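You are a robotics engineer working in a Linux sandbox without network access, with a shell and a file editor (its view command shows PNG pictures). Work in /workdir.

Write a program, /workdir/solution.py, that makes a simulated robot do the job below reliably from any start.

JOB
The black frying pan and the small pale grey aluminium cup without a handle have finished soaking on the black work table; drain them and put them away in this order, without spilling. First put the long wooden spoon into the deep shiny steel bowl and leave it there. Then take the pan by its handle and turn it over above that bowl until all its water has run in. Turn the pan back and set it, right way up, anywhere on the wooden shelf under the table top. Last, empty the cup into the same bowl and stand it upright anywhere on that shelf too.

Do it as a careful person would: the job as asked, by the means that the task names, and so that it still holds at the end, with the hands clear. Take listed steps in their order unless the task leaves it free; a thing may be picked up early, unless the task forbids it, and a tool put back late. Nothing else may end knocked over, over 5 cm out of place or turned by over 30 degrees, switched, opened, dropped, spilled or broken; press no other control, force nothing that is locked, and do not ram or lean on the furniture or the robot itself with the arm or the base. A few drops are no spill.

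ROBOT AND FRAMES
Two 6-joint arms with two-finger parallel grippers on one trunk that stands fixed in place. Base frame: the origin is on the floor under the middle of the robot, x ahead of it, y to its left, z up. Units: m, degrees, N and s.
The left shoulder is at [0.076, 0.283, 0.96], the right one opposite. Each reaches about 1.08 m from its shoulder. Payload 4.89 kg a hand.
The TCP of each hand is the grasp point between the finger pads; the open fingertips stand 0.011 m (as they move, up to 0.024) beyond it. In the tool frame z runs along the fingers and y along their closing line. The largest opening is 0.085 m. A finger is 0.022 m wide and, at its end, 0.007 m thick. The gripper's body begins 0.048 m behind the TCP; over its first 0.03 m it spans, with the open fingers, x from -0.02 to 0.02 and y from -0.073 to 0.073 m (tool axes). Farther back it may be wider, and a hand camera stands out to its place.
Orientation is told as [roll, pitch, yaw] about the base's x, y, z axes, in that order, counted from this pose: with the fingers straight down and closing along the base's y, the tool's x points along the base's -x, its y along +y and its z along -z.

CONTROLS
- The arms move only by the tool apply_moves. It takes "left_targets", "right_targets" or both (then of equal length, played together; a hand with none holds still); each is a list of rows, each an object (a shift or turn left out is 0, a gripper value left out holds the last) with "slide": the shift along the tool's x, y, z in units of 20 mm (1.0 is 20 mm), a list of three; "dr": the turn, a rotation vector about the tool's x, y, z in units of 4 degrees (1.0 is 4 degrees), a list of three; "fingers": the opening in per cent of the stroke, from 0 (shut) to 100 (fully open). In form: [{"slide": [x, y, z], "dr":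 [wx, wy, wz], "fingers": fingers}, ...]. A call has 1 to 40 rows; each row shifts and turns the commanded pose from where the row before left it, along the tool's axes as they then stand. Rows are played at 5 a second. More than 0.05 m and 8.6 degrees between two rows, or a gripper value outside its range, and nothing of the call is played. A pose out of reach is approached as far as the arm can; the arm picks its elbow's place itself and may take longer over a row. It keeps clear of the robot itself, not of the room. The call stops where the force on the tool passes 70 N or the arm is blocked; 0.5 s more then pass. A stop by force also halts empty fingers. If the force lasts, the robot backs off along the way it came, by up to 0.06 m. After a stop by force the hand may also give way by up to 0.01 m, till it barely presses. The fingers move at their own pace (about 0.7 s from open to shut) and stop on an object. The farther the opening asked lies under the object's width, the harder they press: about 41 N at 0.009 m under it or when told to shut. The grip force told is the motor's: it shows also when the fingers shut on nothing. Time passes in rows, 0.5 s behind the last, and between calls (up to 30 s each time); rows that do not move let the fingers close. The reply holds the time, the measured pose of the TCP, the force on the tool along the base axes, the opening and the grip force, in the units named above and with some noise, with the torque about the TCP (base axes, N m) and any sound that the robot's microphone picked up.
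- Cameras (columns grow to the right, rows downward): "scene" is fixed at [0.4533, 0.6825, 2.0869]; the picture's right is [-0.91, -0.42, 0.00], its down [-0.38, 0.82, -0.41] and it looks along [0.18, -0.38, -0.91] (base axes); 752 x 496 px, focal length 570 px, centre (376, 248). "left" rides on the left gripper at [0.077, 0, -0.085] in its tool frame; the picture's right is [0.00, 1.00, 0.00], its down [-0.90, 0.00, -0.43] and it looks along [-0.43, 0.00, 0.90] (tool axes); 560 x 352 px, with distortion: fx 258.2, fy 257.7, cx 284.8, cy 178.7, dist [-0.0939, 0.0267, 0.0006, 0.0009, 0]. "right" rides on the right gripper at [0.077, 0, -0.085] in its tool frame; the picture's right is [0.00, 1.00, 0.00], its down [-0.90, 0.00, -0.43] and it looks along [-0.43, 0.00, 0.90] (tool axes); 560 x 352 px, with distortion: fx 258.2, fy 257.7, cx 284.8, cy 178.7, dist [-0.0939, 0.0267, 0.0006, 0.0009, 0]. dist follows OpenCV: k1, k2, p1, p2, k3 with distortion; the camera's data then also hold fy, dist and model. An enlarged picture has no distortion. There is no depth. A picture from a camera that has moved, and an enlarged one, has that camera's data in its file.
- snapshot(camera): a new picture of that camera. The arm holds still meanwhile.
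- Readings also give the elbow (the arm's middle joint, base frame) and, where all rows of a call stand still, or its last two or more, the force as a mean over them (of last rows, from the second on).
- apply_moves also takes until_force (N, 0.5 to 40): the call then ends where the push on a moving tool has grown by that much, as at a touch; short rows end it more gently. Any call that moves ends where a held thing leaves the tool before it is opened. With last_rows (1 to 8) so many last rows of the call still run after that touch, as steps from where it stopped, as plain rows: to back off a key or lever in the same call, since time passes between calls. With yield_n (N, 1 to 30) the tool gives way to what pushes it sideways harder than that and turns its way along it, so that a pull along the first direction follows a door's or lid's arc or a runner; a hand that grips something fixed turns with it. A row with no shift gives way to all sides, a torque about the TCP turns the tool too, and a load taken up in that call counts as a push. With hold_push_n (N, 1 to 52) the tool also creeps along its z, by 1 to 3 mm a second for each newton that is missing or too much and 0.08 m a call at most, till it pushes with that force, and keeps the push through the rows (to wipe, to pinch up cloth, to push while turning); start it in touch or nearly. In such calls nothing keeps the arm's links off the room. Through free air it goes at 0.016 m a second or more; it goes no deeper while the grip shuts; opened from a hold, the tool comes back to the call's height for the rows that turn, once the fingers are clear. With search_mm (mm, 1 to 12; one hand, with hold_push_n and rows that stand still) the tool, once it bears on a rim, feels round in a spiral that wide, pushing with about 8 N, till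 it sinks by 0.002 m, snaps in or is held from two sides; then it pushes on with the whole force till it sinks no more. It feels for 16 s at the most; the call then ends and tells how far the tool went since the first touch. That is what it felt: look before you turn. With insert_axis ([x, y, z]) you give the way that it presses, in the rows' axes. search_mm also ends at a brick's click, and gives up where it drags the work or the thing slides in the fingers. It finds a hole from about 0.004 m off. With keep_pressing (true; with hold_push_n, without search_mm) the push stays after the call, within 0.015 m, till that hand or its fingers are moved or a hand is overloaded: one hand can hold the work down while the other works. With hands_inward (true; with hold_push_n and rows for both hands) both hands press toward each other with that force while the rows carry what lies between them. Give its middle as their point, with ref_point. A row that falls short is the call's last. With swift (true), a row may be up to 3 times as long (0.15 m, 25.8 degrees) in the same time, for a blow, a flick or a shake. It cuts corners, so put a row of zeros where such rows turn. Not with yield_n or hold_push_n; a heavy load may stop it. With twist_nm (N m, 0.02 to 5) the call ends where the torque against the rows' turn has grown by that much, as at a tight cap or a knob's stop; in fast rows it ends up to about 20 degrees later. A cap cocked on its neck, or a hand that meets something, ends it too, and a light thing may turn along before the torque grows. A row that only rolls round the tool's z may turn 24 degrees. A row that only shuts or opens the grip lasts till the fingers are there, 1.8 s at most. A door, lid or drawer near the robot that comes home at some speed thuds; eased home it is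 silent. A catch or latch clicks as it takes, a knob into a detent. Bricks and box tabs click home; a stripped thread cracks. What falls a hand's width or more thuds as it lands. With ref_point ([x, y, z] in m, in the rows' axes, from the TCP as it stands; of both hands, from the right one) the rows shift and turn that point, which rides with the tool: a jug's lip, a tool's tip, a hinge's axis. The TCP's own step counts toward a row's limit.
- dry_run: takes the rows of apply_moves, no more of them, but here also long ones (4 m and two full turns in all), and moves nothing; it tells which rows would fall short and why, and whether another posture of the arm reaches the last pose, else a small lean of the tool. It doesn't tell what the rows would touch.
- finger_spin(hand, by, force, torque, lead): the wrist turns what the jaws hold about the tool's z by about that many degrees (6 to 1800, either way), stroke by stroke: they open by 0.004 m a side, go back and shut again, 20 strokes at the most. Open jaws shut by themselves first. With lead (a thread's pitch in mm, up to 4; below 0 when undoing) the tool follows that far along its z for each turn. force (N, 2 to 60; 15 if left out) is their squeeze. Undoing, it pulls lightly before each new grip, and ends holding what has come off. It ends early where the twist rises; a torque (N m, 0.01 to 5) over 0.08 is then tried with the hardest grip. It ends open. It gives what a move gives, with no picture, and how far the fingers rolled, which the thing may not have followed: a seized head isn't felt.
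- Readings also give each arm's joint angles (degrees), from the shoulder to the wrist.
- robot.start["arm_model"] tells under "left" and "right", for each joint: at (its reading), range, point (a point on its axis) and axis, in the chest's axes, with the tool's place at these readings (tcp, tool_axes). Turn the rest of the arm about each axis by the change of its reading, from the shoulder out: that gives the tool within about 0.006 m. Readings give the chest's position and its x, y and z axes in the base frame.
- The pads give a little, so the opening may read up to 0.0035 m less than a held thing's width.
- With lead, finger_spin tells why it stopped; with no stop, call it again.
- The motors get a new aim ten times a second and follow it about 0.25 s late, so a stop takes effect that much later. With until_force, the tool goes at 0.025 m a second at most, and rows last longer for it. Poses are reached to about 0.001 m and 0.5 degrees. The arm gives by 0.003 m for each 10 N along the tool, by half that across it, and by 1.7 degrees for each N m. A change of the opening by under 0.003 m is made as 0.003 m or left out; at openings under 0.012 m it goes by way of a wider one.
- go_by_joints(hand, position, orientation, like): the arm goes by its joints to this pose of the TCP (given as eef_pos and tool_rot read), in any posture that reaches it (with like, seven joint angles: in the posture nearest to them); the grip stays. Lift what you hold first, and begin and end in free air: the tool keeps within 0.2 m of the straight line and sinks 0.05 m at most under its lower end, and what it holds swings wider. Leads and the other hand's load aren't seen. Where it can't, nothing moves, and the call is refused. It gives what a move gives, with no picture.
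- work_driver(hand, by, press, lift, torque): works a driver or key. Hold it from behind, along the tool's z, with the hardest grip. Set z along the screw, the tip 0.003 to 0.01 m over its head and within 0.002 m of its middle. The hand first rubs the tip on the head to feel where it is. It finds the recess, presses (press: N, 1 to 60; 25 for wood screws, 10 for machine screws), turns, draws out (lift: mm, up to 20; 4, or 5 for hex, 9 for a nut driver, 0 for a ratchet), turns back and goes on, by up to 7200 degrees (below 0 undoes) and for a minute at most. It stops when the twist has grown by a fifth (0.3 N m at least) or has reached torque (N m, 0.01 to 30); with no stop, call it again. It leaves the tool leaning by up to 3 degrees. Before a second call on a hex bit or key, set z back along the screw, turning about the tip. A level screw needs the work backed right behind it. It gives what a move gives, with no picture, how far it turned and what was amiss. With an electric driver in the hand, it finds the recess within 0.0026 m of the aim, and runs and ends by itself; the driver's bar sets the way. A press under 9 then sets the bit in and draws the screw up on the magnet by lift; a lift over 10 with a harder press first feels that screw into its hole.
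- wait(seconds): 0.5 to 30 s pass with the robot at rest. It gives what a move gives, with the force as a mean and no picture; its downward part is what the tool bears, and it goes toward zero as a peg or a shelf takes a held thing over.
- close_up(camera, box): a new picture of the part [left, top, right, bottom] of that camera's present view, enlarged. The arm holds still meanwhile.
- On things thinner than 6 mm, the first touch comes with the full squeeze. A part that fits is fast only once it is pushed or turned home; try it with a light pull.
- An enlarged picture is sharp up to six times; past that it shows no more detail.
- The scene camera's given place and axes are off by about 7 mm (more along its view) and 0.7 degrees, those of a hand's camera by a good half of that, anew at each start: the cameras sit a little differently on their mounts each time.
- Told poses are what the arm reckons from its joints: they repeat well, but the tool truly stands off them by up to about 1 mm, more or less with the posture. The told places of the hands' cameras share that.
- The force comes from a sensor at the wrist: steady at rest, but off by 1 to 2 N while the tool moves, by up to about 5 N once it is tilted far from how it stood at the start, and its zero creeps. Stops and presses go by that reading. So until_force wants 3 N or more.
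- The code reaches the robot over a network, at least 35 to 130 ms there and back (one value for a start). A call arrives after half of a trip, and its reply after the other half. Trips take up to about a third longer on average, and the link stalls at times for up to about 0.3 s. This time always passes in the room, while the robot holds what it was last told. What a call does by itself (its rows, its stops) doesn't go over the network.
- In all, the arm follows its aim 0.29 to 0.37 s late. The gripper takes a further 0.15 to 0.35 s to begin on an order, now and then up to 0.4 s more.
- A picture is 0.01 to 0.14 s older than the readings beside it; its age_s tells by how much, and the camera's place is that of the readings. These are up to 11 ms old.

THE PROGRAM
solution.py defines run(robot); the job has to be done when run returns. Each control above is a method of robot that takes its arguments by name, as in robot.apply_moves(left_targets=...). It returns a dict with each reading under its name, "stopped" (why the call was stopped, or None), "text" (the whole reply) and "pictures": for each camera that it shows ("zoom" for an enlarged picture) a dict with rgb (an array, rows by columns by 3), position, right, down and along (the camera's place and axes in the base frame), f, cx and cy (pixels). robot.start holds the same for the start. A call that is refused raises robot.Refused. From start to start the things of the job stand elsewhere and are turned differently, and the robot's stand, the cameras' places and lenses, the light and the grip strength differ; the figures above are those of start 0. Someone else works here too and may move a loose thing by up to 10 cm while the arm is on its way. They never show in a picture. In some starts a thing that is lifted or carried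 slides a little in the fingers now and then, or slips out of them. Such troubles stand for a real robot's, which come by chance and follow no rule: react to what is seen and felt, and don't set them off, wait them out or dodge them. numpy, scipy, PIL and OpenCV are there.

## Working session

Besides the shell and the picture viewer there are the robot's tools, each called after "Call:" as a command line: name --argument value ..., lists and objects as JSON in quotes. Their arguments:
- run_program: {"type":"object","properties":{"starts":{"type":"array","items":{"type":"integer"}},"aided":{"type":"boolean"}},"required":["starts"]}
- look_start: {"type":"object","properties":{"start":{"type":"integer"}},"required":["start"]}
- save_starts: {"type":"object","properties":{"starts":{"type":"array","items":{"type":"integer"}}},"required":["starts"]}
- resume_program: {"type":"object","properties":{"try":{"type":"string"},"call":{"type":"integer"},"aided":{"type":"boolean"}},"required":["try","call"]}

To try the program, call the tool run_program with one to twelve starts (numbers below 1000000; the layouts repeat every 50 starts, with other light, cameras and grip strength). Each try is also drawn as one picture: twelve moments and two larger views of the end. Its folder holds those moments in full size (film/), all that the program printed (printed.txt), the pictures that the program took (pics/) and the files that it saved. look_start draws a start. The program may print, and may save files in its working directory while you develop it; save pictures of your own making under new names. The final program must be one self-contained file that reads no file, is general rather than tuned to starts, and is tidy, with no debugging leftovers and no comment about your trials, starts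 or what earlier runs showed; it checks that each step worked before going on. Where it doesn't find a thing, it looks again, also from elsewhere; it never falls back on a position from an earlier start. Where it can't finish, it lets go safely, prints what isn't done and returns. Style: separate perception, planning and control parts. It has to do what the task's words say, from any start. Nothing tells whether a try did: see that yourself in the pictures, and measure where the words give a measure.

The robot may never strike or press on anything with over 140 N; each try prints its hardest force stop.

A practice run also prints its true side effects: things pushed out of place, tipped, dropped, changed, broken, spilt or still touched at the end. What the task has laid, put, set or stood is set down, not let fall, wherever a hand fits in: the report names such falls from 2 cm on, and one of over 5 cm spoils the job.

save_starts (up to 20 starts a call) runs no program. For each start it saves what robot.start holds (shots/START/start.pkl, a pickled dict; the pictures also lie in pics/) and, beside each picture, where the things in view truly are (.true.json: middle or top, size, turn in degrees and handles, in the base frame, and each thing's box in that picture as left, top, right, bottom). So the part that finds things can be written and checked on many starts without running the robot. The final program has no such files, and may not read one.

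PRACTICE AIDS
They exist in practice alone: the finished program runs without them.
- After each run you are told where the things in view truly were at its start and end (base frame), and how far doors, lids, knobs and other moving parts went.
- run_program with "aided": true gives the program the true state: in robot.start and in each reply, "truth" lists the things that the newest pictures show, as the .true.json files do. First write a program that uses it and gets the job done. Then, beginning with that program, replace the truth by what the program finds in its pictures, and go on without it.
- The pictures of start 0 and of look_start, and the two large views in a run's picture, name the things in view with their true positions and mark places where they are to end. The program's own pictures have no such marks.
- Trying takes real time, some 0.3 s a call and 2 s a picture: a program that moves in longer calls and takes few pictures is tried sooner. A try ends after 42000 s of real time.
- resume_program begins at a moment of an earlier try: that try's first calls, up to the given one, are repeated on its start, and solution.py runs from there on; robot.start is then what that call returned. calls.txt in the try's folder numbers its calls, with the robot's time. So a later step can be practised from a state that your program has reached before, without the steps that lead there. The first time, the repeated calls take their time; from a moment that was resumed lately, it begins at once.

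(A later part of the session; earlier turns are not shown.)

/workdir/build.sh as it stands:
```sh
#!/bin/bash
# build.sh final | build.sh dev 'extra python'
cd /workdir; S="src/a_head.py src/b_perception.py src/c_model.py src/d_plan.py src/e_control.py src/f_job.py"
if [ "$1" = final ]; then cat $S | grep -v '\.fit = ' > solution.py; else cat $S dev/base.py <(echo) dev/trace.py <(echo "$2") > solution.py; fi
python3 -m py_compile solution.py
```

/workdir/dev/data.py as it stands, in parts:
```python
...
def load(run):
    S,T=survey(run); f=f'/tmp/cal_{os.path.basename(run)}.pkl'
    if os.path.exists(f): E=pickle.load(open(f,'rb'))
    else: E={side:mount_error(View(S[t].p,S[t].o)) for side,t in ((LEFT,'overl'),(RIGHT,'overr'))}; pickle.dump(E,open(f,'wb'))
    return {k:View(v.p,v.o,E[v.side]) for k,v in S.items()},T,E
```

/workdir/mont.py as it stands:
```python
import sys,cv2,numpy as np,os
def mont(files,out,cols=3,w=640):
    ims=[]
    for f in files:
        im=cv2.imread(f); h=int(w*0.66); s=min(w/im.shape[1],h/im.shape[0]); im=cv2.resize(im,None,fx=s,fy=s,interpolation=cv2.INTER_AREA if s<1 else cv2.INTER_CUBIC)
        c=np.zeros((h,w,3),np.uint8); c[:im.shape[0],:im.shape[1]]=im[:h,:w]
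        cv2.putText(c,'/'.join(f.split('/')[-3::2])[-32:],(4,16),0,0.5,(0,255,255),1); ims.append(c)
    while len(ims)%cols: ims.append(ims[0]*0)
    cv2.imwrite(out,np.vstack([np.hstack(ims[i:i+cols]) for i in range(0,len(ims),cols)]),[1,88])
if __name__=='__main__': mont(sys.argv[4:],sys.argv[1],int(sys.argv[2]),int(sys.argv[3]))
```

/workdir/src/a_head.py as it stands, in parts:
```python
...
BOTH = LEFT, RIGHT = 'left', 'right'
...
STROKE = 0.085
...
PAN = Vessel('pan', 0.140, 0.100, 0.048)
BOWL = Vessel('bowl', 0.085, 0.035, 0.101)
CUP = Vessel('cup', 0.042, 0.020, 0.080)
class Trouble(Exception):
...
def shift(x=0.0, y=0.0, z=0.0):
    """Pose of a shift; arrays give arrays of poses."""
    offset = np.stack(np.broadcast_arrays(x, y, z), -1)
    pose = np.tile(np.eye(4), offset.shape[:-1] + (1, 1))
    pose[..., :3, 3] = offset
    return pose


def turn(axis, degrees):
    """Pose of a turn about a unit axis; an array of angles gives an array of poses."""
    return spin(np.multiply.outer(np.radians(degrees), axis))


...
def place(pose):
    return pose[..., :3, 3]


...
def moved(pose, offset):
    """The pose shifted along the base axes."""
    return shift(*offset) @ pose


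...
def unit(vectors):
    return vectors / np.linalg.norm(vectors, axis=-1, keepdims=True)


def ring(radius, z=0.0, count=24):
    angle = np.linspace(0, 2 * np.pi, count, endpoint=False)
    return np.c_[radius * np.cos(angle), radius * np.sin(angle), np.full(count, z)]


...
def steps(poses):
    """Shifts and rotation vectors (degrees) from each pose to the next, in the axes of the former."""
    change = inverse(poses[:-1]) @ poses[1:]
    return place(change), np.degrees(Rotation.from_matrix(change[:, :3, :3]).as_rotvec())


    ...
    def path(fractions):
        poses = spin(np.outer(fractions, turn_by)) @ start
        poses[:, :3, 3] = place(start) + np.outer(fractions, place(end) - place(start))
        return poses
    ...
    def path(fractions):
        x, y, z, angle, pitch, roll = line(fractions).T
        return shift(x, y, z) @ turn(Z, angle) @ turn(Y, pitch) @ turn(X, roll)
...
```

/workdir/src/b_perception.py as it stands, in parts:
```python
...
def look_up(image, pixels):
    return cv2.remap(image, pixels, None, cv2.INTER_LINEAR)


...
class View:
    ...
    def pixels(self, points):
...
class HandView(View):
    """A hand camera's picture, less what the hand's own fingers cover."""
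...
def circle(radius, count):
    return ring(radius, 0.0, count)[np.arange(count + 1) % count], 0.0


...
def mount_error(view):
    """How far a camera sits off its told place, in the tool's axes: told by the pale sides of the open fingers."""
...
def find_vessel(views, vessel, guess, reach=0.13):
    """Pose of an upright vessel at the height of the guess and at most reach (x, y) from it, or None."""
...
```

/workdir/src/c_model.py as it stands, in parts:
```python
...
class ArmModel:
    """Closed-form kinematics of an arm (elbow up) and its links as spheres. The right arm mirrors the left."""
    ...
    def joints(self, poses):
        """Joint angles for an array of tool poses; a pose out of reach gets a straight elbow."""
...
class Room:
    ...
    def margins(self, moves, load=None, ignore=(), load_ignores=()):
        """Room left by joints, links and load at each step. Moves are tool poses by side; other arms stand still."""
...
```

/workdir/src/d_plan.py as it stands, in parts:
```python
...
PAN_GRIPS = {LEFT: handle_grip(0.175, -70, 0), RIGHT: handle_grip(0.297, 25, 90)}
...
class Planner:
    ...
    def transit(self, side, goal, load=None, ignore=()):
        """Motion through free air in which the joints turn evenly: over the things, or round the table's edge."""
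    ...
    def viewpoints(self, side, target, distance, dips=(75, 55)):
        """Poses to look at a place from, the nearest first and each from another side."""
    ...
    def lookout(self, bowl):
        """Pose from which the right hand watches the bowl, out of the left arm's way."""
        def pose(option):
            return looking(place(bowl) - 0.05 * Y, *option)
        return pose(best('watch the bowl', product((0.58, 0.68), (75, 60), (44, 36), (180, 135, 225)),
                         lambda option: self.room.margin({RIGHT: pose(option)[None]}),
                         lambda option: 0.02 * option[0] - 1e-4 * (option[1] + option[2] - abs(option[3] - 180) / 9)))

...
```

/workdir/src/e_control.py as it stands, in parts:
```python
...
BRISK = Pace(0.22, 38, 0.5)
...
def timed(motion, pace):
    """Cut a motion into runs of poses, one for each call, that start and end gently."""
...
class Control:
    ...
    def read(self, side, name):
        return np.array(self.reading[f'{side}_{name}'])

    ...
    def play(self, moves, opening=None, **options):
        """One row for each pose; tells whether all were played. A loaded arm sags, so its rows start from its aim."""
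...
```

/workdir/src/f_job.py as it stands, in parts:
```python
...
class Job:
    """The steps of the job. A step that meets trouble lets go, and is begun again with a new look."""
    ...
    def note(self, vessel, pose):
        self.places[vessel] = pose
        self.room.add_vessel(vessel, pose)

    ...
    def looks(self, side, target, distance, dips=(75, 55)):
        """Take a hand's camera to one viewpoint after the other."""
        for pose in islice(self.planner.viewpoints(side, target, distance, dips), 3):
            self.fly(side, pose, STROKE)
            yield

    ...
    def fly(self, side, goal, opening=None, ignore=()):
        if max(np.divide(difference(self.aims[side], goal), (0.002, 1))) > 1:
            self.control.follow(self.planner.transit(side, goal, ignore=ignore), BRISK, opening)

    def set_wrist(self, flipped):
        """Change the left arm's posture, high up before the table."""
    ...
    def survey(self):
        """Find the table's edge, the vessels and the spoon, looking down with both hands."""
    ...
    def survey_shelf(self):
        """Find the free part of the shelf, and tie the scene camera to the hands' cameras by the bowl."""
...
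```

View /workdir/runs/023_start0/film.png

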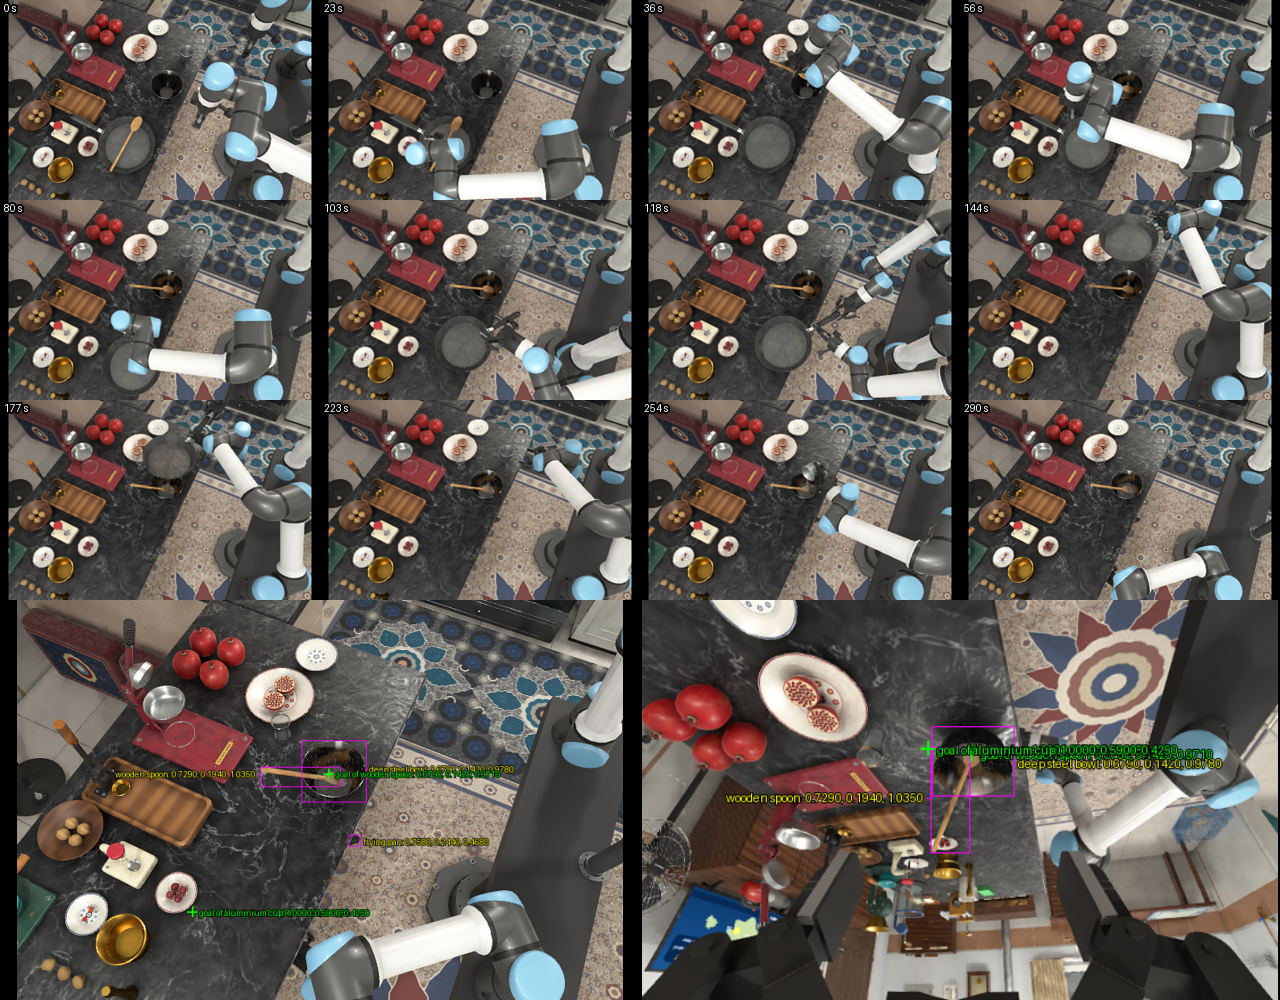

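```bash
cd /workdir; tail -8 runs/023_start26/calls.txt | cut -c1-400; sed -n '/pan_pour 46 248 280 120/,$p' runs/023_start0/printed.txt | grep -A22 "#73" | cut -c1-170; ls runs/023_start26 runs/023_start26/pics | head -70 | tr '\n' ' '
```

```text
90 189.9 s apply_moves
91 192.4 s apply_moves
92 196.4 s apply_moves
93 196.4 s snapshot
94 199.2 s apply_moves
95 200.3 s apply_moves
96 201.3 s apply_moves
97 202.3 s apply_moves
   t=149 #73 find_vessel bowl ['scene'] d1.20 fit0.35 [0.678 0.144 1.029] [-1, 2, 0] h0.0 p0.0 r0.0 cpu0.1
  #74 apply t=157.9 real=123/9.3 | l F[0.1, -8.0, -13.5] T[-0.47, 0.12, 0.07] o19.3 
  #78 apply t=176.9 real=95/6.0 | l F[4.3, -8.5, -11.5] T[-0.59, 0.08, 0.05] o19.3 
   t=177 #78 carry r F[-5.8, 7.5, 4.7] o30.8 g41 | l F[4.3, -8.5, -11.5] o19.3 g41 | in hand [[-3, -13, -2], [-2, -3, -2]] tilt1 foot1.052
   t=177 #79 pour r F[-5.8, 7.5, 4.7] o30.8 g41 | l F[4.3, -8.5, -11.5] o19.3 g41 | in hand [[-3, -13, -2], [-2, -3, -2]] tilt1 foot1.053
   t=179 #81 carry r F[-6.2, 6.3, 3.4] o30.8 g40 | l F[4.1, -8.2, -11.6] o19.3 g41 | in hand [[-3, -13, 0], [-3, -2, 1]] tilt1 foot1.095
   cpu route 2.2
  #83 apply t=191.6 real=174/12.2 | l F[3.6, -5.3, -13.1] T[-0.21, 0.58, 0.36] o19.3 
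   t=192 #83 carry r F[-6.2, 3.6, 5.0] o30.8 g40 | l F[3.6, -5.3, -13.1] o19.3 g41 | in hand [[-2, -19, 3], [-2, -7, 5]] tilt1 foot0.464
   t=194 #85 carry r F[-5.8, 4.1, 3.7] o30.8 g41 | l F[3.6, -5.6, -11.3] o19.3 g41 | in hand [[-3, -20, 4], [-3, -6, 6]] tilt1 foot0.445
  #87 apply t=196.1 real=34/2.5 | l F[1.2, -2.2, -9.2] T[-0.08, 0.4, 0.26] o19.3 stopped in row 9 (left hand): the force on the tool changed by as much as was asked; the 
  #88 apply t=197.5 real=19/1.4 | l F[1.9, -0.7, -10.6] T[-0.19, 0.29, 0.16] o19.3 stopped in row 2 (left hand): the force on the tool changed by as much as was asked; th
   t=202 #90 set_down done
  #91 apply t=205.1 real=74/3.6 | l F[-1.6, -2.2, -0.1] T[0.11, -0.07, 0.29] o46.5 
   t=205 #92 find_vessel pan ['hand'] d0.55 fit0.26 [0.827 0.304 0.473] [1, 3, 0] h0.6 p0.0 r0.0 cpu0.1
   t=205 #92 check_pan done
Trouble: the right arm fell short of its goal
   t=214 #95 find_vessel bowl ['hand'] d0.62 fit0.34 [0.674 0.138 1.029] [-5, -4, 0] h0.0 p0.0 r0.0 cpu0.1
   t=214 #96 find_vessel cup ['scene'] d1.35 fit0.49 [ 0.668 -0.112  1.008] [-3, 2, 0] h0.0 p0.0 r0.0 cpu0.1
   t=223 #98 find_vessel cup ['hand'] d0.22 fit0.54 [ 0.672 -0.115  1.008] [1, -1, 0] h0.0 p0.0 r0.0 cpu0.1
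   t=226 #100 find_vessel cup ['hand'] d0.14 fit0.44 [ 0.674 -0.115  1.008] [3, -1, 0] h0.0 p0.0 r0.0 cpu0.1
   t=233 #102 take l F[-1.7, -1.5, 0.4] o73.6 g41 | in hand [[-3, 0, 0]] tilt0 foot0.928
   t=236 #104 carry l F[-1.0, -1.6, -2.1] o73.6 g40 | in hand [[-3, 1, 0]] tilt0 foot0.958
runs/023_start26: calls.txt film film.png pics printed.txt solution.py truth.jsonl  runs/023_start26/pics: 000_left.json 000_left.png 000_right.json 000_right.png 000_scene.json 000_scene.png 002_left.json 002_left.png 003_right.json 003_right.png 004_left.json 004_left.png 005_right.json 005_right.png 008_right.json 008_right.png 010_left.json 010_left.png 011_zoom.json 011_zoom.png 012_right.json 012_right.png 015_left.json 015_left.png 017_left.json 017_left.png 020_left.json 020_left.png 023_left.json 023_left.png 026_left.json 026_left.png 029_left.json 029_left.png 030_right.json 030_right.png 031_right.json 031_right.png 033_left.json 033_left.png 036_right.json 036_right.png 039_left.json 039_left.png 042_left.json 042_left.png 043_right.json 043_right.png 048_left.json 048_left.png 053_left.json 053_left.png 058_left.json 058_left.png 063_left.json 063_left.png 064_right.json 064_right.png 071_zoom.json 071_zoom.png 
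```

```bash
cd /workdir; grep -h " take " runs/023_start5/printed.txt runs/023_start33/printed.txt | cut -c1-150; ls runs/023_start0/pics/*_left.png | tail -16 | tr '\n' ' '; python3 mont.py v/a.jpg 4 440 $(ls runs/023_start0/pics/*_left.png | tail -16)
```

```text
   t=29 #19 take l F[0.3, -1.0, 0.9] o10.9 g20
   t=69 #42 take l F[1.7, -0.6, 0.2] o23.9 g20 | in hand [[1, 1, 0], [2, 1, 0]] tilt0 foot0.928
   t=119 #60 take r F[-0.5, -0.5, 0.6] o30.7 g19 | l F[2.1, -3.6, 1.4] o19.5 g20 | in hand [[0, -1, 0], [1, 0, 0]] tilt0 foot0.928
   t=226 #102 take l F[2.7, -1.1, -0.5] o71.3 g20 | in hand [[-5, 1, 0]] tilt0 foot0.928
   t=29 #19 take l F[2.1, -0.4, -0.4] o11.3 g36
   t=68 #42 take l F[0.7, -1.7, -0.3] o24.2 g35 | in hand [[1, 0, 0], [2, 1, 0]] tilt0 foot0.928
   t=115 #60 take r F[1.4, 1.5, 2.7] o30.4 g35 | l F[1.5, -3.1, 0.8] o19.5 g35 | in hand [[0, 0, 0], [0, 0, 1]] tilt0 foot0.928
   t=221 #101 take l F[0.9, -1.1, 4.5] o73.3 g35 | in hand [[-4, 0, 0]] tilt0 foot0.928
runs/023_start0/pics/063_left.png runs/023_start0/pics/123_left.png runs/023_start0/pics/125_left.png runs/023_start0/pics/128_left.png runs/023_start0/pics/131_left.png runs/023_start0/pics/132_left.png runs/023_start0/pics/134_left.png runs/023_start0/pics/137_left.png runs/023_start0/pics/139_left.png runs/023_start0/pics/145_left.png runs/023_start0/pics/146_left.png runs/023_start0/pics/150_left.png runs/023_start0/pics/151_left.png runs/023_start0/pics/153_left.png runs/023_start0/pics/155_left.png runs/023_start0/pics/160_left.png 
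```

View /workdir/v/a.jpg

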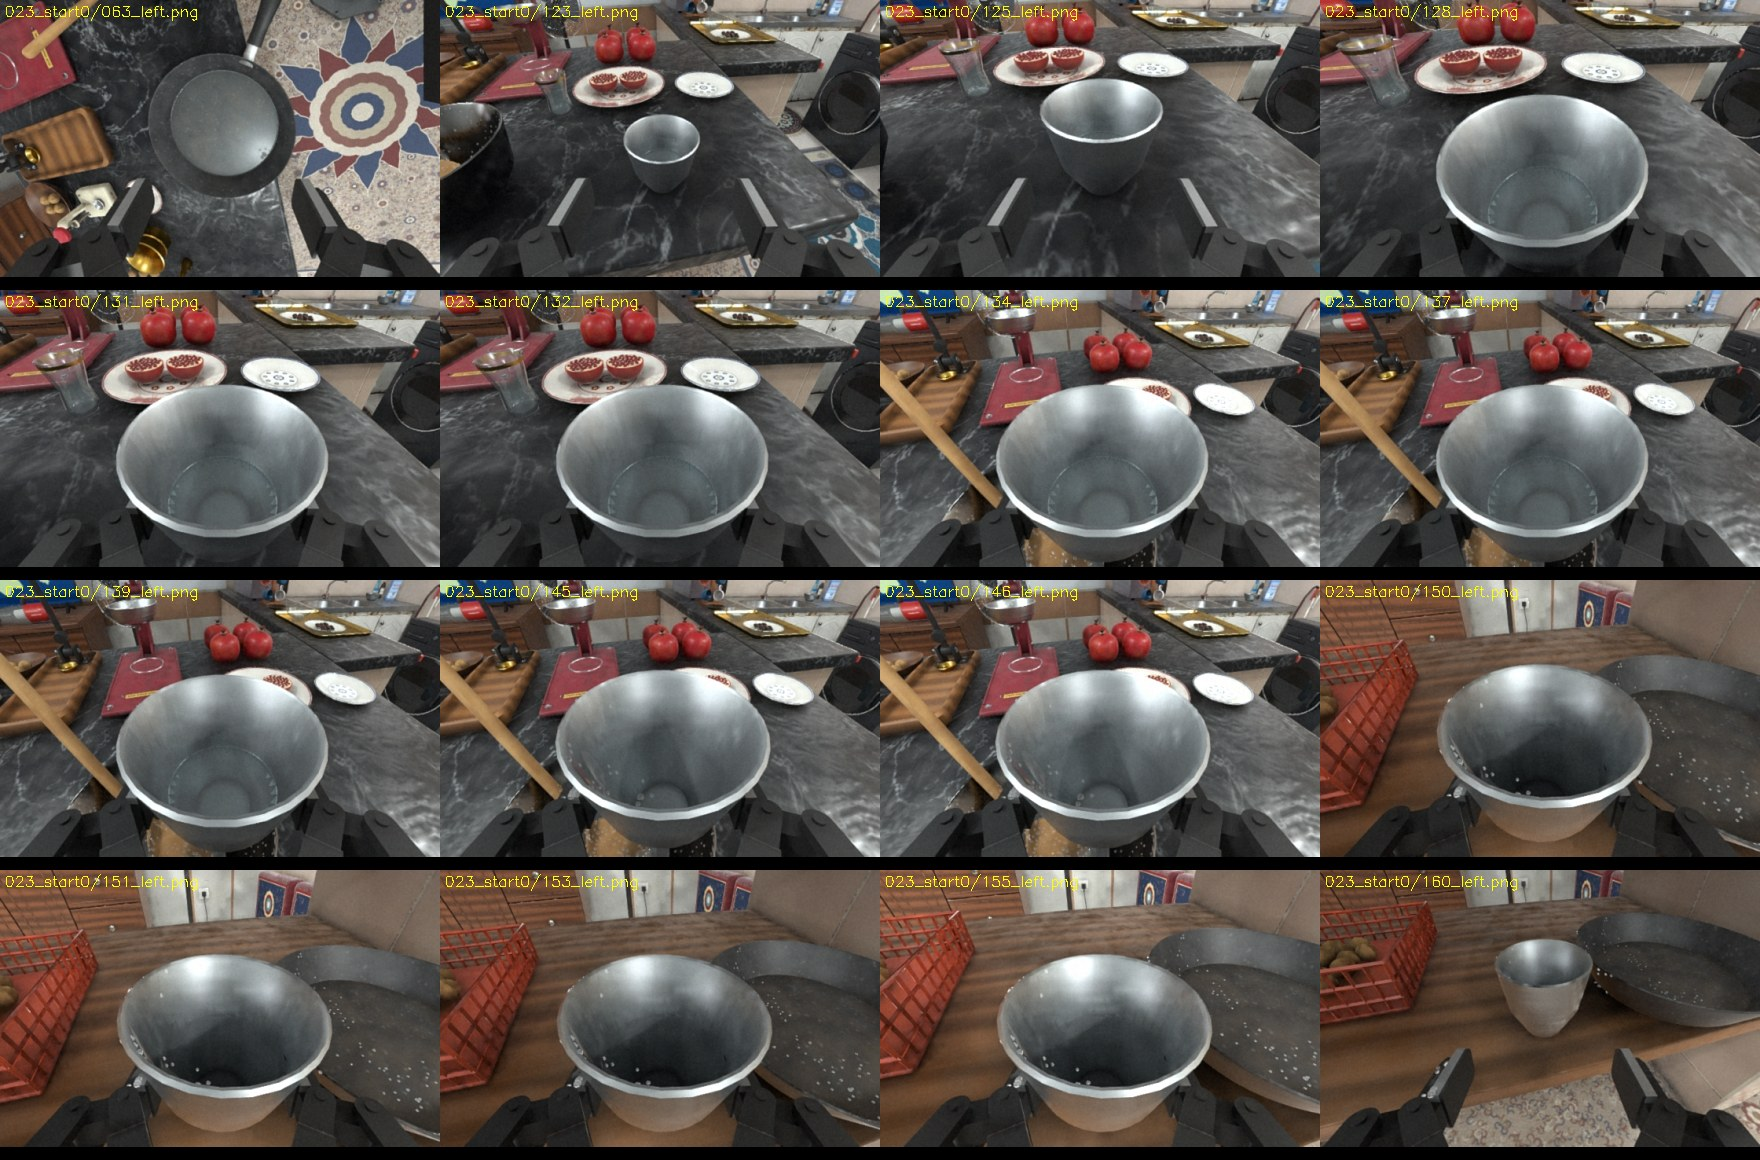

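```bash
cd /workdir; tail -1 runs/023_start0/truth.jsonl | python3 -c "
import json,sys
for t in json.loads(sys.stdin.read())['truth']:
    if t['name'].split()[-1] in('pan','cup','bowl'): print(t)
"; ls runs/023_start0/pics/*_right.png | tail -5; python3 mont.py v/a.jpg 2 880 $(ls runs/023_start0/pics/*_right.png | tail -4| head -1) $(ls runs/023_start0/pics/*_left.png | tail -1) $(ls runs/023_start5/pics/*_left.png | tail -1) $(ls runs/023_start33/pics/*_left.png | tail -1)
```

```text
{'name': 'deep steel bowl', 'centre': [0.679, 0.142, 0.978], 'size': [0.17, 0.17, 0.101], 'yaw': 111.0, 'tilt': 0, 'foot_top_z': [0.928, 1.029]}
{'name': 'frying pan', 'centre': [0.758, 0.244, 0.468], 'size': [0.456, 0.28, 0.086], 'yaw': -140.0, 'tilt': 0, 'foot_top_z': [0.425, 0.511], 'handles': [[0.635, 0.142, 0.489]]}
{'name': 'aluminium cup', 'centre': [0.774, 0.505, 0.465], 'size': [0.084, 0.084, 0.08], 'yaw': -39.0, 'tilt': 0, 'foot_top_z': [0.425, 0.505]}
runs/023_start0/pics/107_right.png
runs/023_start0/pics/109_right.png
runs/023_start0/pics/116_right.png
runs/023_start0/pics/119_right.png
runs/023_start0/pics/135_right.png
```

View /workdir/v/a.jpg

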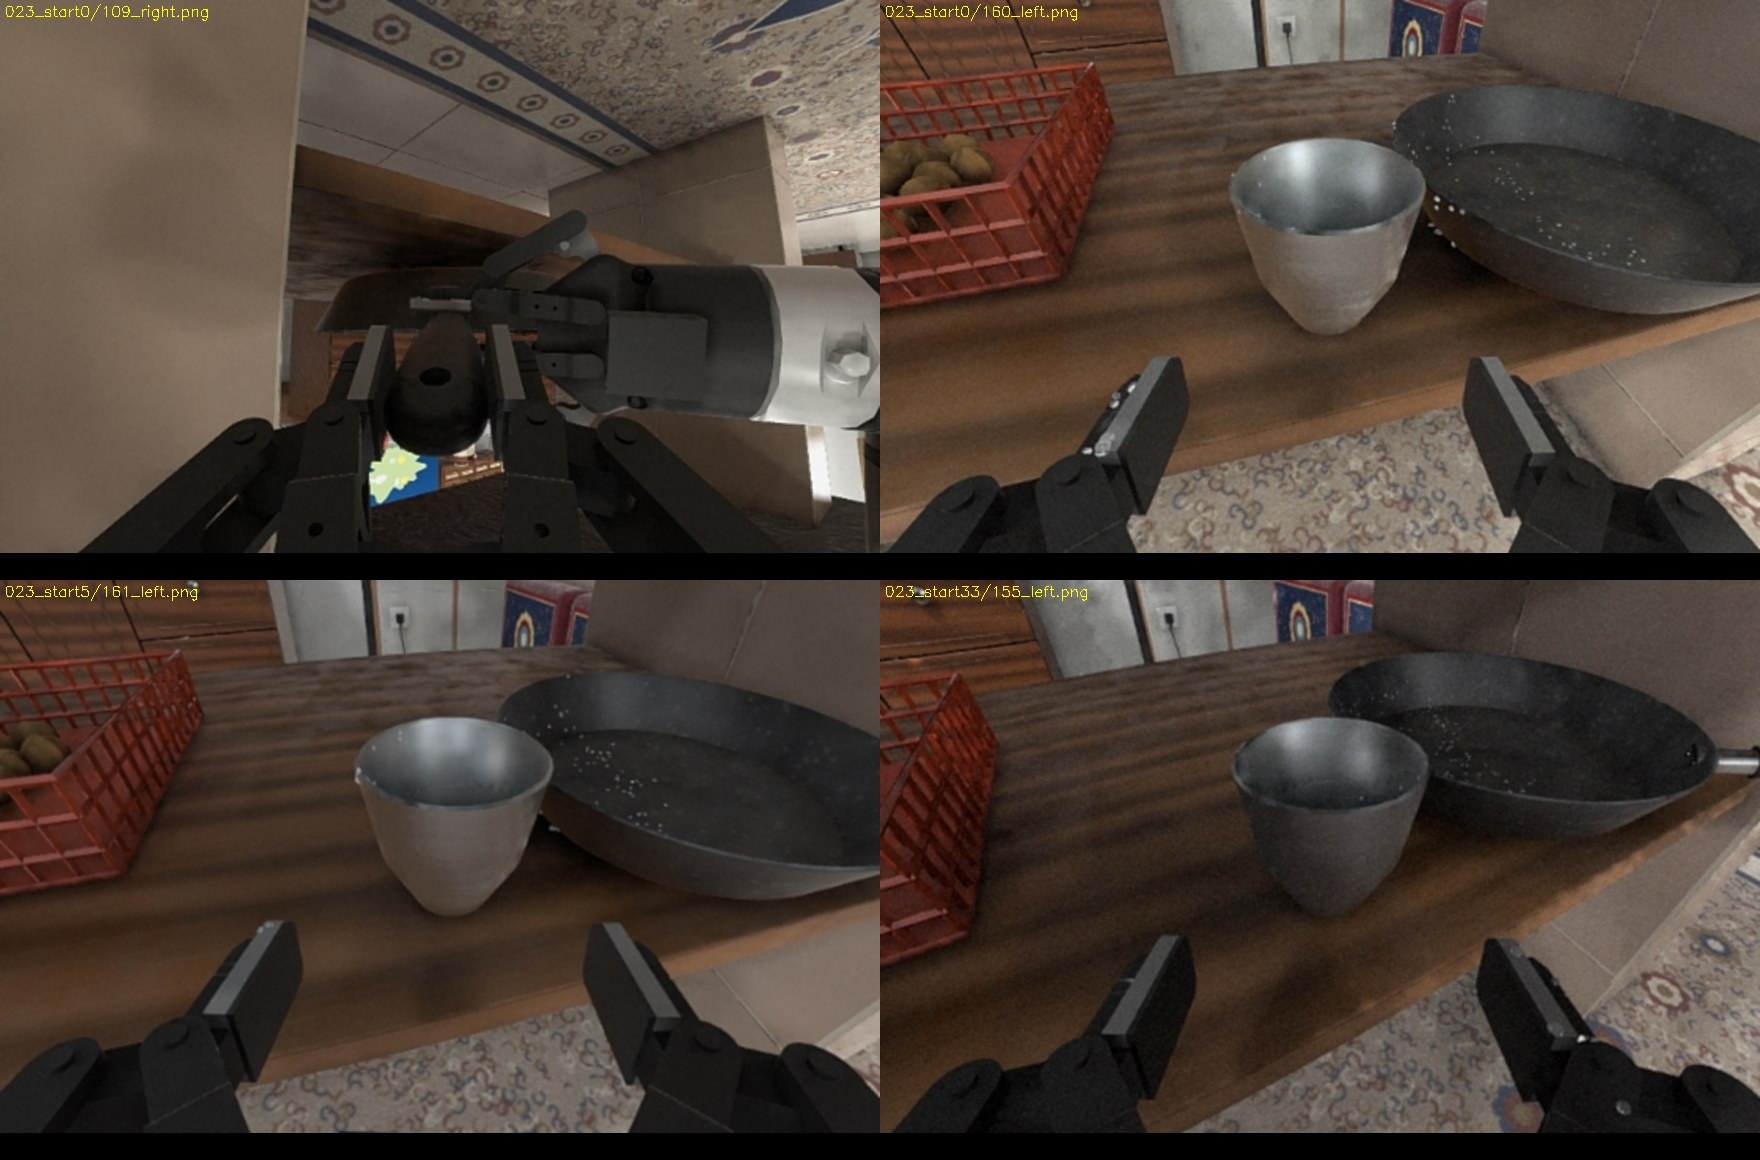

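```bash
cd /workdir; cat > dev/load.py <<'E'
import json,glob,pickle,sys,os,time
for f in ('a_head','b_perception','c_model','d_plan'): exec(open(f'/workdir/src/{f}.py').read())
from PIL import Image
np.set_printoptions(suppress=True,precision=3,linewidth=220)
def pic(path):
    j=json.load(open(path[:-4]+'.json')); j={k:(np.array(v) if isinstance(v,list) else v) for k,v in j.items()}
    j['rgb']=np.array(Image.open(path).convert('RGB')); return j
E
cat runs/023_start0/pics/160_left.json | tr -d ' \n' | cut -c1-500; cat > /tmp/q1.py <<'E'
exec(open('/workdir/dev/load.py').read())
out=[]
for f,rim in (('023_start0/pics/160',(0.774,0.505,0.505)),('023_start5/pics/161',(0.783,0.573,0.505))):
    run=f.split('/')[0]
    e=mount_error(HandView(pic(f'runs/{run}/pics/002_left.png'),STROKE,np.zeros(3)))
    v=HandView(pic(f'runs/{f}_left.png'),STROKE,e)
    pose=find_vessel([v],CUP,shift(*rim),0.02); print(place(pose))
    # rectify on the vertical plane through the axis, facing the camera
    c=place(pose); side=unit(np.cross(Z,c-v.eye)); S=10000
    us=np.arange(-0.06,0.06,1/S*1.4); zs=np.arange(0.03,-0.11,-1/S*1.4)
    pts=c+us[None,:,None]*side+zs[:,None,None]*Z
    img=look_up(v.rgb,v.pixels(pts)); img=np.clip(img*1.6,0,255).astype(np.uint8).copy()
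    prof=[(0,0.014),(0.01,0.021),(0.02,0.028),(0.03,0.033),(0.04,0.0365),(0.05,0.039),(0.06,0.040),(0.07,0.041),(0.08,0.042)]
    n=np.cross(side,Z)
    for z,r in prof:
        P=c+ring(r,z-0.08,200); t=((c-v.eye)@n)/((P-v.eye)@n); Q=v.eye+(P-v.eye)*t[:,None]-c
        for q in Q: cv2.circle(img,(int((q@side+0.06)*S/1.4),int((0.03-q[2])*S/1.4)),1,(0,255,0),-1)
    out.append(img)
Image.fromarray(np.hstack(out)).save('v/a.jpg')
E
python3 /tmp/q1.py
```

```text
{"position":[0.6214,0.546,0.5878],"right":[-0.2615,-0.9652,-0.0015],"down":[-0.6518,0.1778,-0.7373],"along":[0.7119,-0.1917,-0.6756],"f":258.2,"cx":284.8,"cy":178.7,"fy":257.7,"dist":[-0.0939,0.0267,0.0006,0.0009,0],"model":"radial","age_s":0.042}
[0.778 0.502 0.505]
[0.788 0.571 0.505]
```

View /workdir/v/a.jpg

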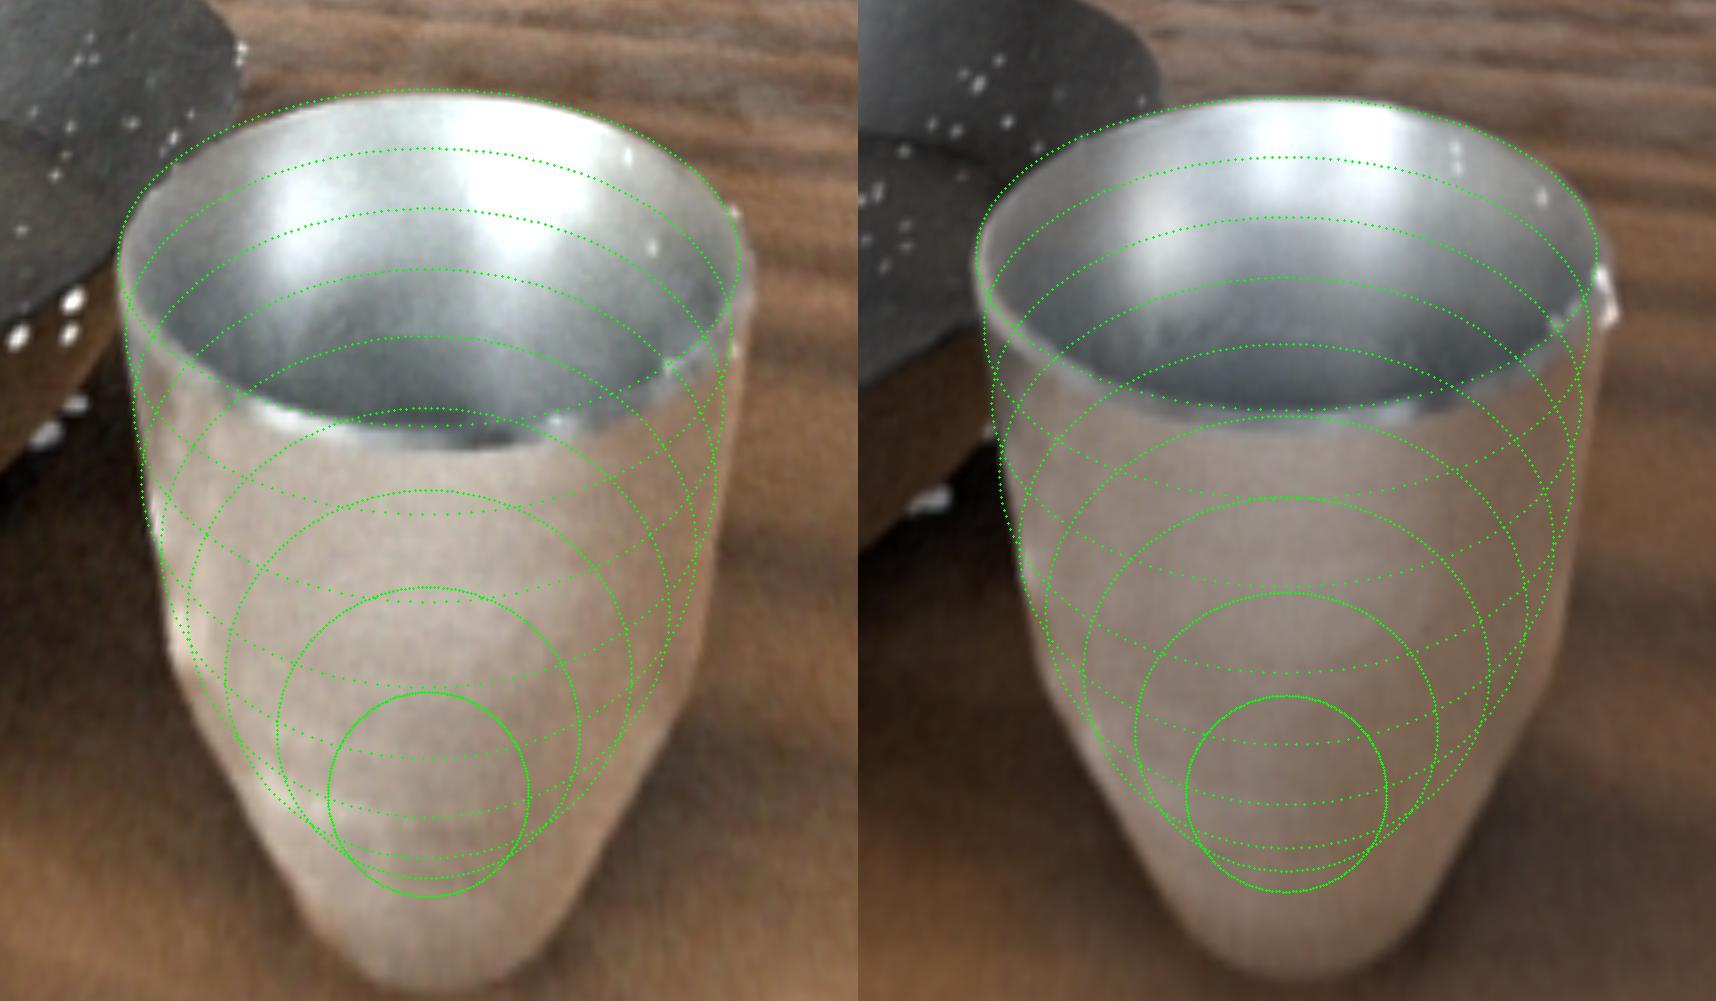

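```bash
cd /workdir; sed -i 's/c=place(pose); side/c=np.array(rim); side/; s/prof=\[.*/prof=[(0,0.021),(0.04,0.0375),(0.08,0.042)]/; s/S=10000/S=7000/; s/np.arange(0.03,-0.11/np.arange(0.03,-0.12/' /tmp/q1.py; python3 /tmp/q1.py
```

```text
[0.778 0.502 0.505]
[0.788 0.571 0.505]
```

View /workdir/v/a.jpg

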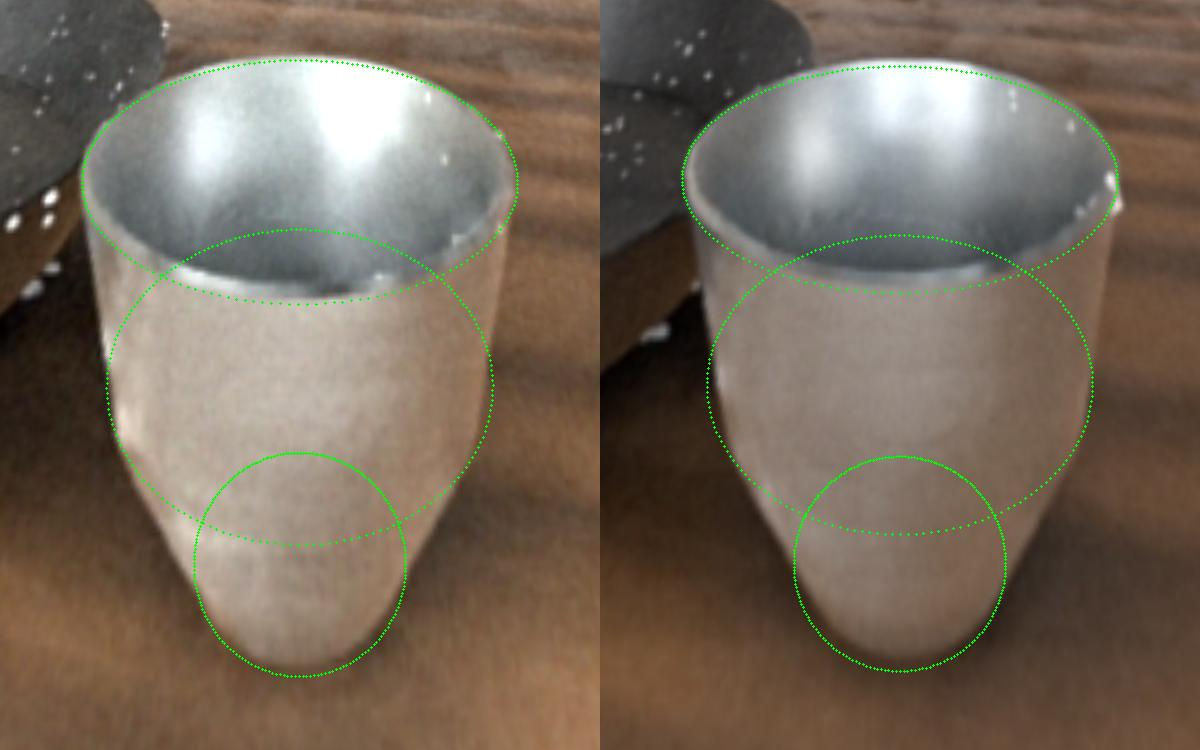

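```bash
cd /workdir; cat > /tmp/q2.py <<'E'
exec(open('/workdir/dev/load.py').read())
st=pickle.load(open('/workdir/shots/0/start.pkl','rb'))
A={s:ArmModel(st,s) for s in BOTH}
print(A[RIGHT].limits.tolist(), st['arm_model']['right']['range'], st['arm_model']['right']['at'])
for run in ('023_start26','023_start0','023_start5','023_start33'):
    print(run, [l for l in open(f'runs/{run}/printed.txt') if 'Trouble' in l][:1])
    for f in sorted(glob.glob(f'runs/{run}/pics/*_right.png'))[-5:]:
        t=HandView(pic(f),STROKE,np.zeros(3)).tool
        print('  ',f[-13:],place(t),t[:3,2].round(2),t[:3,0].round(2),A[RIGHT].joints(t[None])[0].round(0))
E
python3 /tmp/q2.py; python3 mont.py v/a.jpg 2 800 $(ls runs/023_start26/film/* | tail -4)
```

```text
[[-170.0, 170.0], [-95.0, 112.0], [2.0, 164.0], [-66.0, 273.0], [-170.0, 170.0], [-175.0, 175.0]] [[-170.0, 170.0], [-95.0, 112.0], [0.0, 0.0], [2.0, 164.0], [-66.0, 273.0], [-170.0, 170.0], [-175.0, 175.0]] [34.18, 2.3, 0.0, 67.33, 69.56, 90.04, 34.21]
023_start26 ['Trouble: the right arm fell short of its goal\n']
   102_right.png [ 0.663 -0.195  1.136] [ 0.3   0.76 -0.57] [-0.2  -0.54 -0.82] [-10.   7. 103. 125.  36. -72.]
   104_right.png [ 0.663 -0.195  1.175] [ 0.31  0.76 -0.57] [-0.2  -0.54 -0.82] [-10.   5. 100. 121.  37. -71.]
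   108_right.png [0.589 0.119 0.543] [ 0.71  0.41 -0.57] [-0.49 -0.29 -0.82] [ 37.  87.  83. 225.  96.   4.]
   110_right.png [0.589 0.119 0.523] [ 0.71  0.41 -0.58] [-0.5  -0.29 -0.82] [ 37.  89.  81. 225.  96.   4.]
   117_right.png [0.549 0.096 0.741] [ 0.54  0.31 -0.79] [-0.68 -0.39 -0.62] [ 37.  50. 108. 196.  94.   6.]
023_start0 ['Trouble: the right arm fell short of its goal\n']
   107_right.png [0.592 0.106 0.544] [ 0.65  0.51 -0.57] [-0.45 -0.35 -0.82] [ 33.  86.  86. 228.  86.  -3.]
   109_right.png [0.593 0.106 0.525] [ 0.65  0.51 -0.57] [-0.44 -0.35 -0.82] [ 33.  89.  83. 228.  86.  -3.]
   116_right.png [0.506 0.079 0.686] [ 0.65  0.38 -0.66] [-0.57 -0.33 -0.75] [ 39.  62. 112. 222.  97.   6.]
   119_right.png [ 0.597 -0.206  1.395] [ 0.13  0.47 -0.87] [-0.23 -0.84 -0.49] [ -4.  10.  47.  63.  61. -77.]
   135_right.png [ 0.598 -0.206  1.395] [ 0.13  0.47 -0.87] [-0.23 -0.84 -0.49] [ -4.  10.  47.  63.  61. -77.]
023_start5 ['Trouble: the right arm fell short of its goal\n']
   107_right.png [0.595 0.203 0.543] [ 0.66  0.47 -0.58] [-0.47 -0.33 -0.81] [ 41.  89.  71. 214.  95.   4.]
   109_right.png [0.595 0.203 0.523] [ 0.67  0.47 -0.58] [-0.47 -0.34 -0.82] [ 41.  91.  69. 215.  95.   3.]
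   116_right.png [0.546 0.197 0.741] [ 0.54  0.31 -0.78] [-0.68 -0.39 -0.62] [ 45.  55.  93. 186.  99.  12.]
   120_right.png [ 0.637 -0.13   1.397] [ 0.12  0.47 -0.87] [-0.22 -0.84 -0.49] [  4.  19.  35.  65.  62. -68.]
   135_right.png [ 0.636 -0.13   1.397] [ 0.12  0.47 -0.87] [-0.22 -0.84 -0.49] [  4.  19.  35.  65.  62. -68.]
023_start33 []
   106_right.png [0.585 0.225 0.543] [ 0.69  0.42 -0.59] [-0.52 -0.28 -0.81] [ 45.  89.  68. 210. 101.  10.]
   108_right.png [0.585 0.224 0.523] [ 0.69  0.42 -0.59] [-0.52 -0.29 -0.81] [ 45.  92.  66. 210. 101.   9.]
   115_right.png [0.543 0.201 0.741] [ 0.54  0.31 -0.79] [-0.68 -0.39 -0.62] [ 45.  55.  93. 185. 100.  12.]
   117_right.png [ 0.653 -0.049  1.384] [ 0.34  0.49 -0.81] [ 0.48 -0.82 -0.29] [ 13.  15.  51.  94.  66. -97.]
   133_right.png [ 0.653 -0.049  1.384] [ 0.34  0.48 -0.81] [ 0.48 -0.83 -0.29] [ 13.  15.  51.  94.  67. -97.]
```

View /workdir/v/a.jpg

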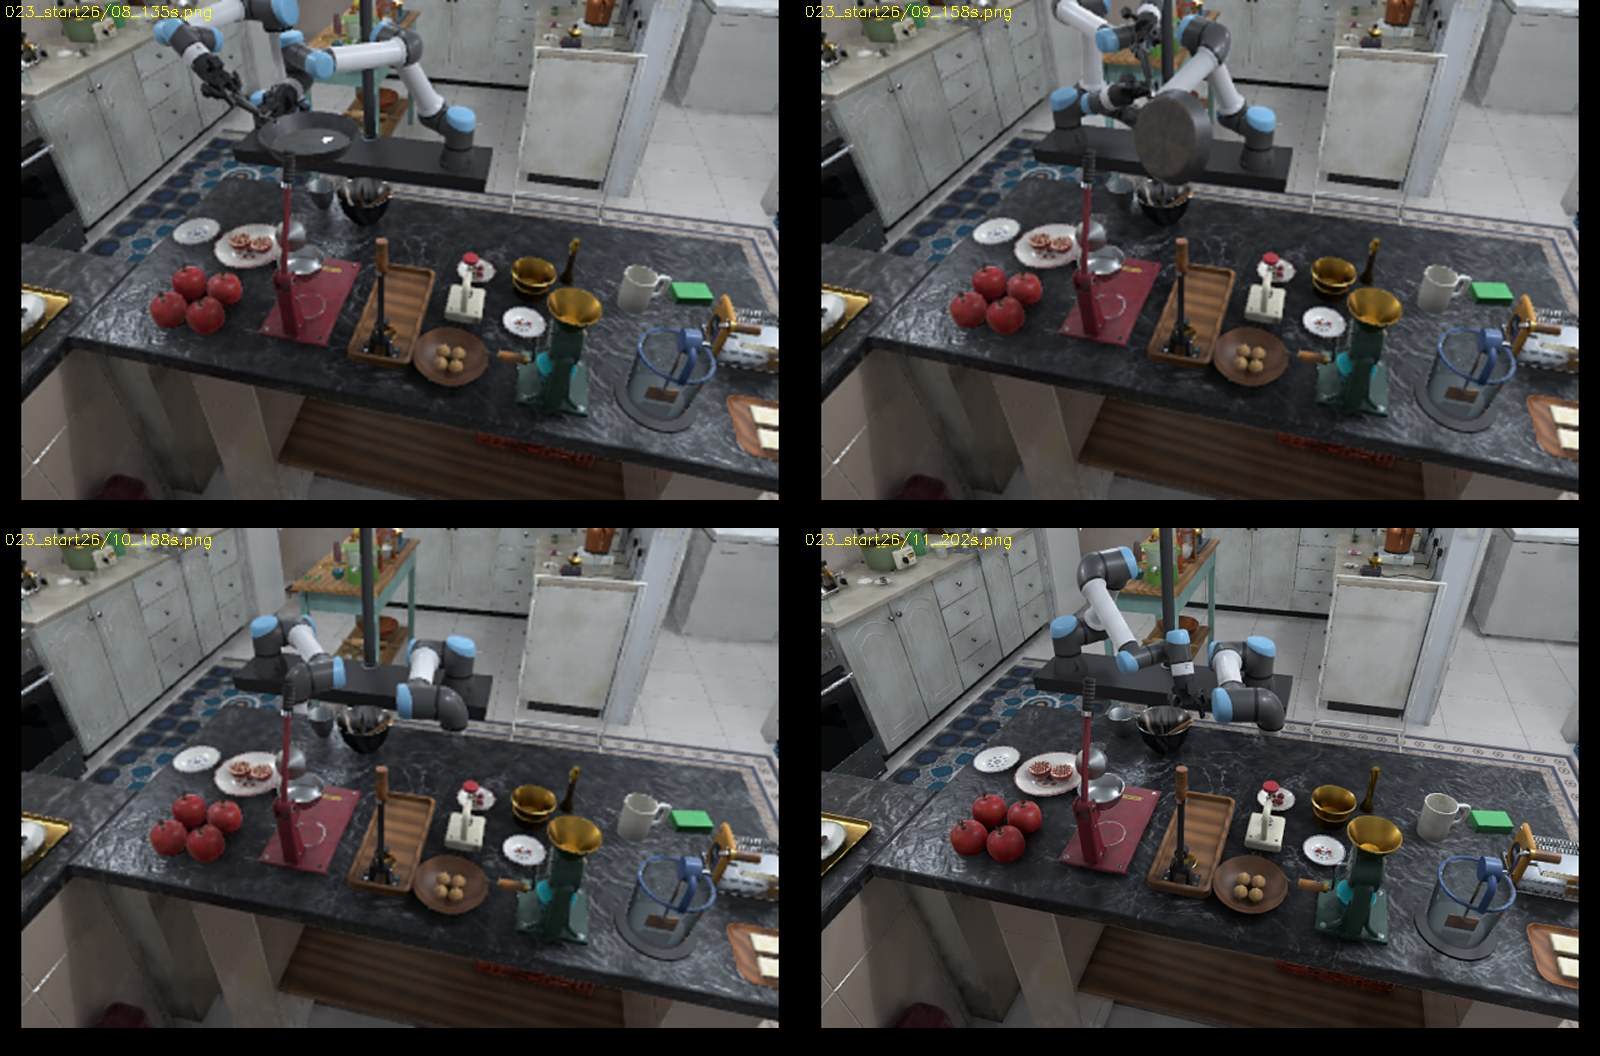

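```bash
cd /workdir; cat > dev/x8.py <<'E'
def _run(robot):
    job=Job(robot); job.survey(); job.survey_shelf(); C=job.control; P=job.planner
    job.set_wrist(True)
    pan=shift(0.846,0.272,0.473)@turn(Z,-149)
    job.fly(LEFT,pan@PAN_GRIPS[LEFT]@shift(z=-0.07))
    job.fly(RIGHT,list(P.viewpoints(RIGHT,place(pan@shift(0.05)),0.5,(35,)))[0] if 0 else moved(pan@PAN_GRIPS[RIGHT]@shift(z=-0.07),0*Z))
    job.note(PAN,pan)
    next(job.looks(RIGHT,place(pan@shift(0.05)),0.5,(35,45,25)))
    for k in range(2):
        m=P.transit(RIGHT,P.lookout(job.places[BOWL])); poses=timed(m,BRISK)[0][RIGHT]
        M=job.room.margins({RIGHT:poses}); print({k[1]:round(float(v.min()),3) for k,v in M.items() if v.min()<0.08})
        rows=[{'slide': (a / 0.02).tolist(), 'dr': (b / 4).tolist()} for a, b in zip(*steps(np.concatenate([[C.pose(RIGHT)],poses])))]
        print(robot.dry_run(right_targets=rows)['text'][:700])
        C.play({RIGHT:poses}); print(C.reading['text'][:900]); C.aims[RIGHT]=C.pose(RIGHT)
        i=np.argmin(np.abs(poses-C.pose(RIGHT)).sum((1,2))); print(i,len(poses),P.arms[RIGHT].joints(poses)[i],{k[1]:round(float(v[i]),3) for k,v in M.items() if v[i]<0.1})
E
./build.sh dev "$(cat dev/x8.py)"
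```

```text
(no output)
```

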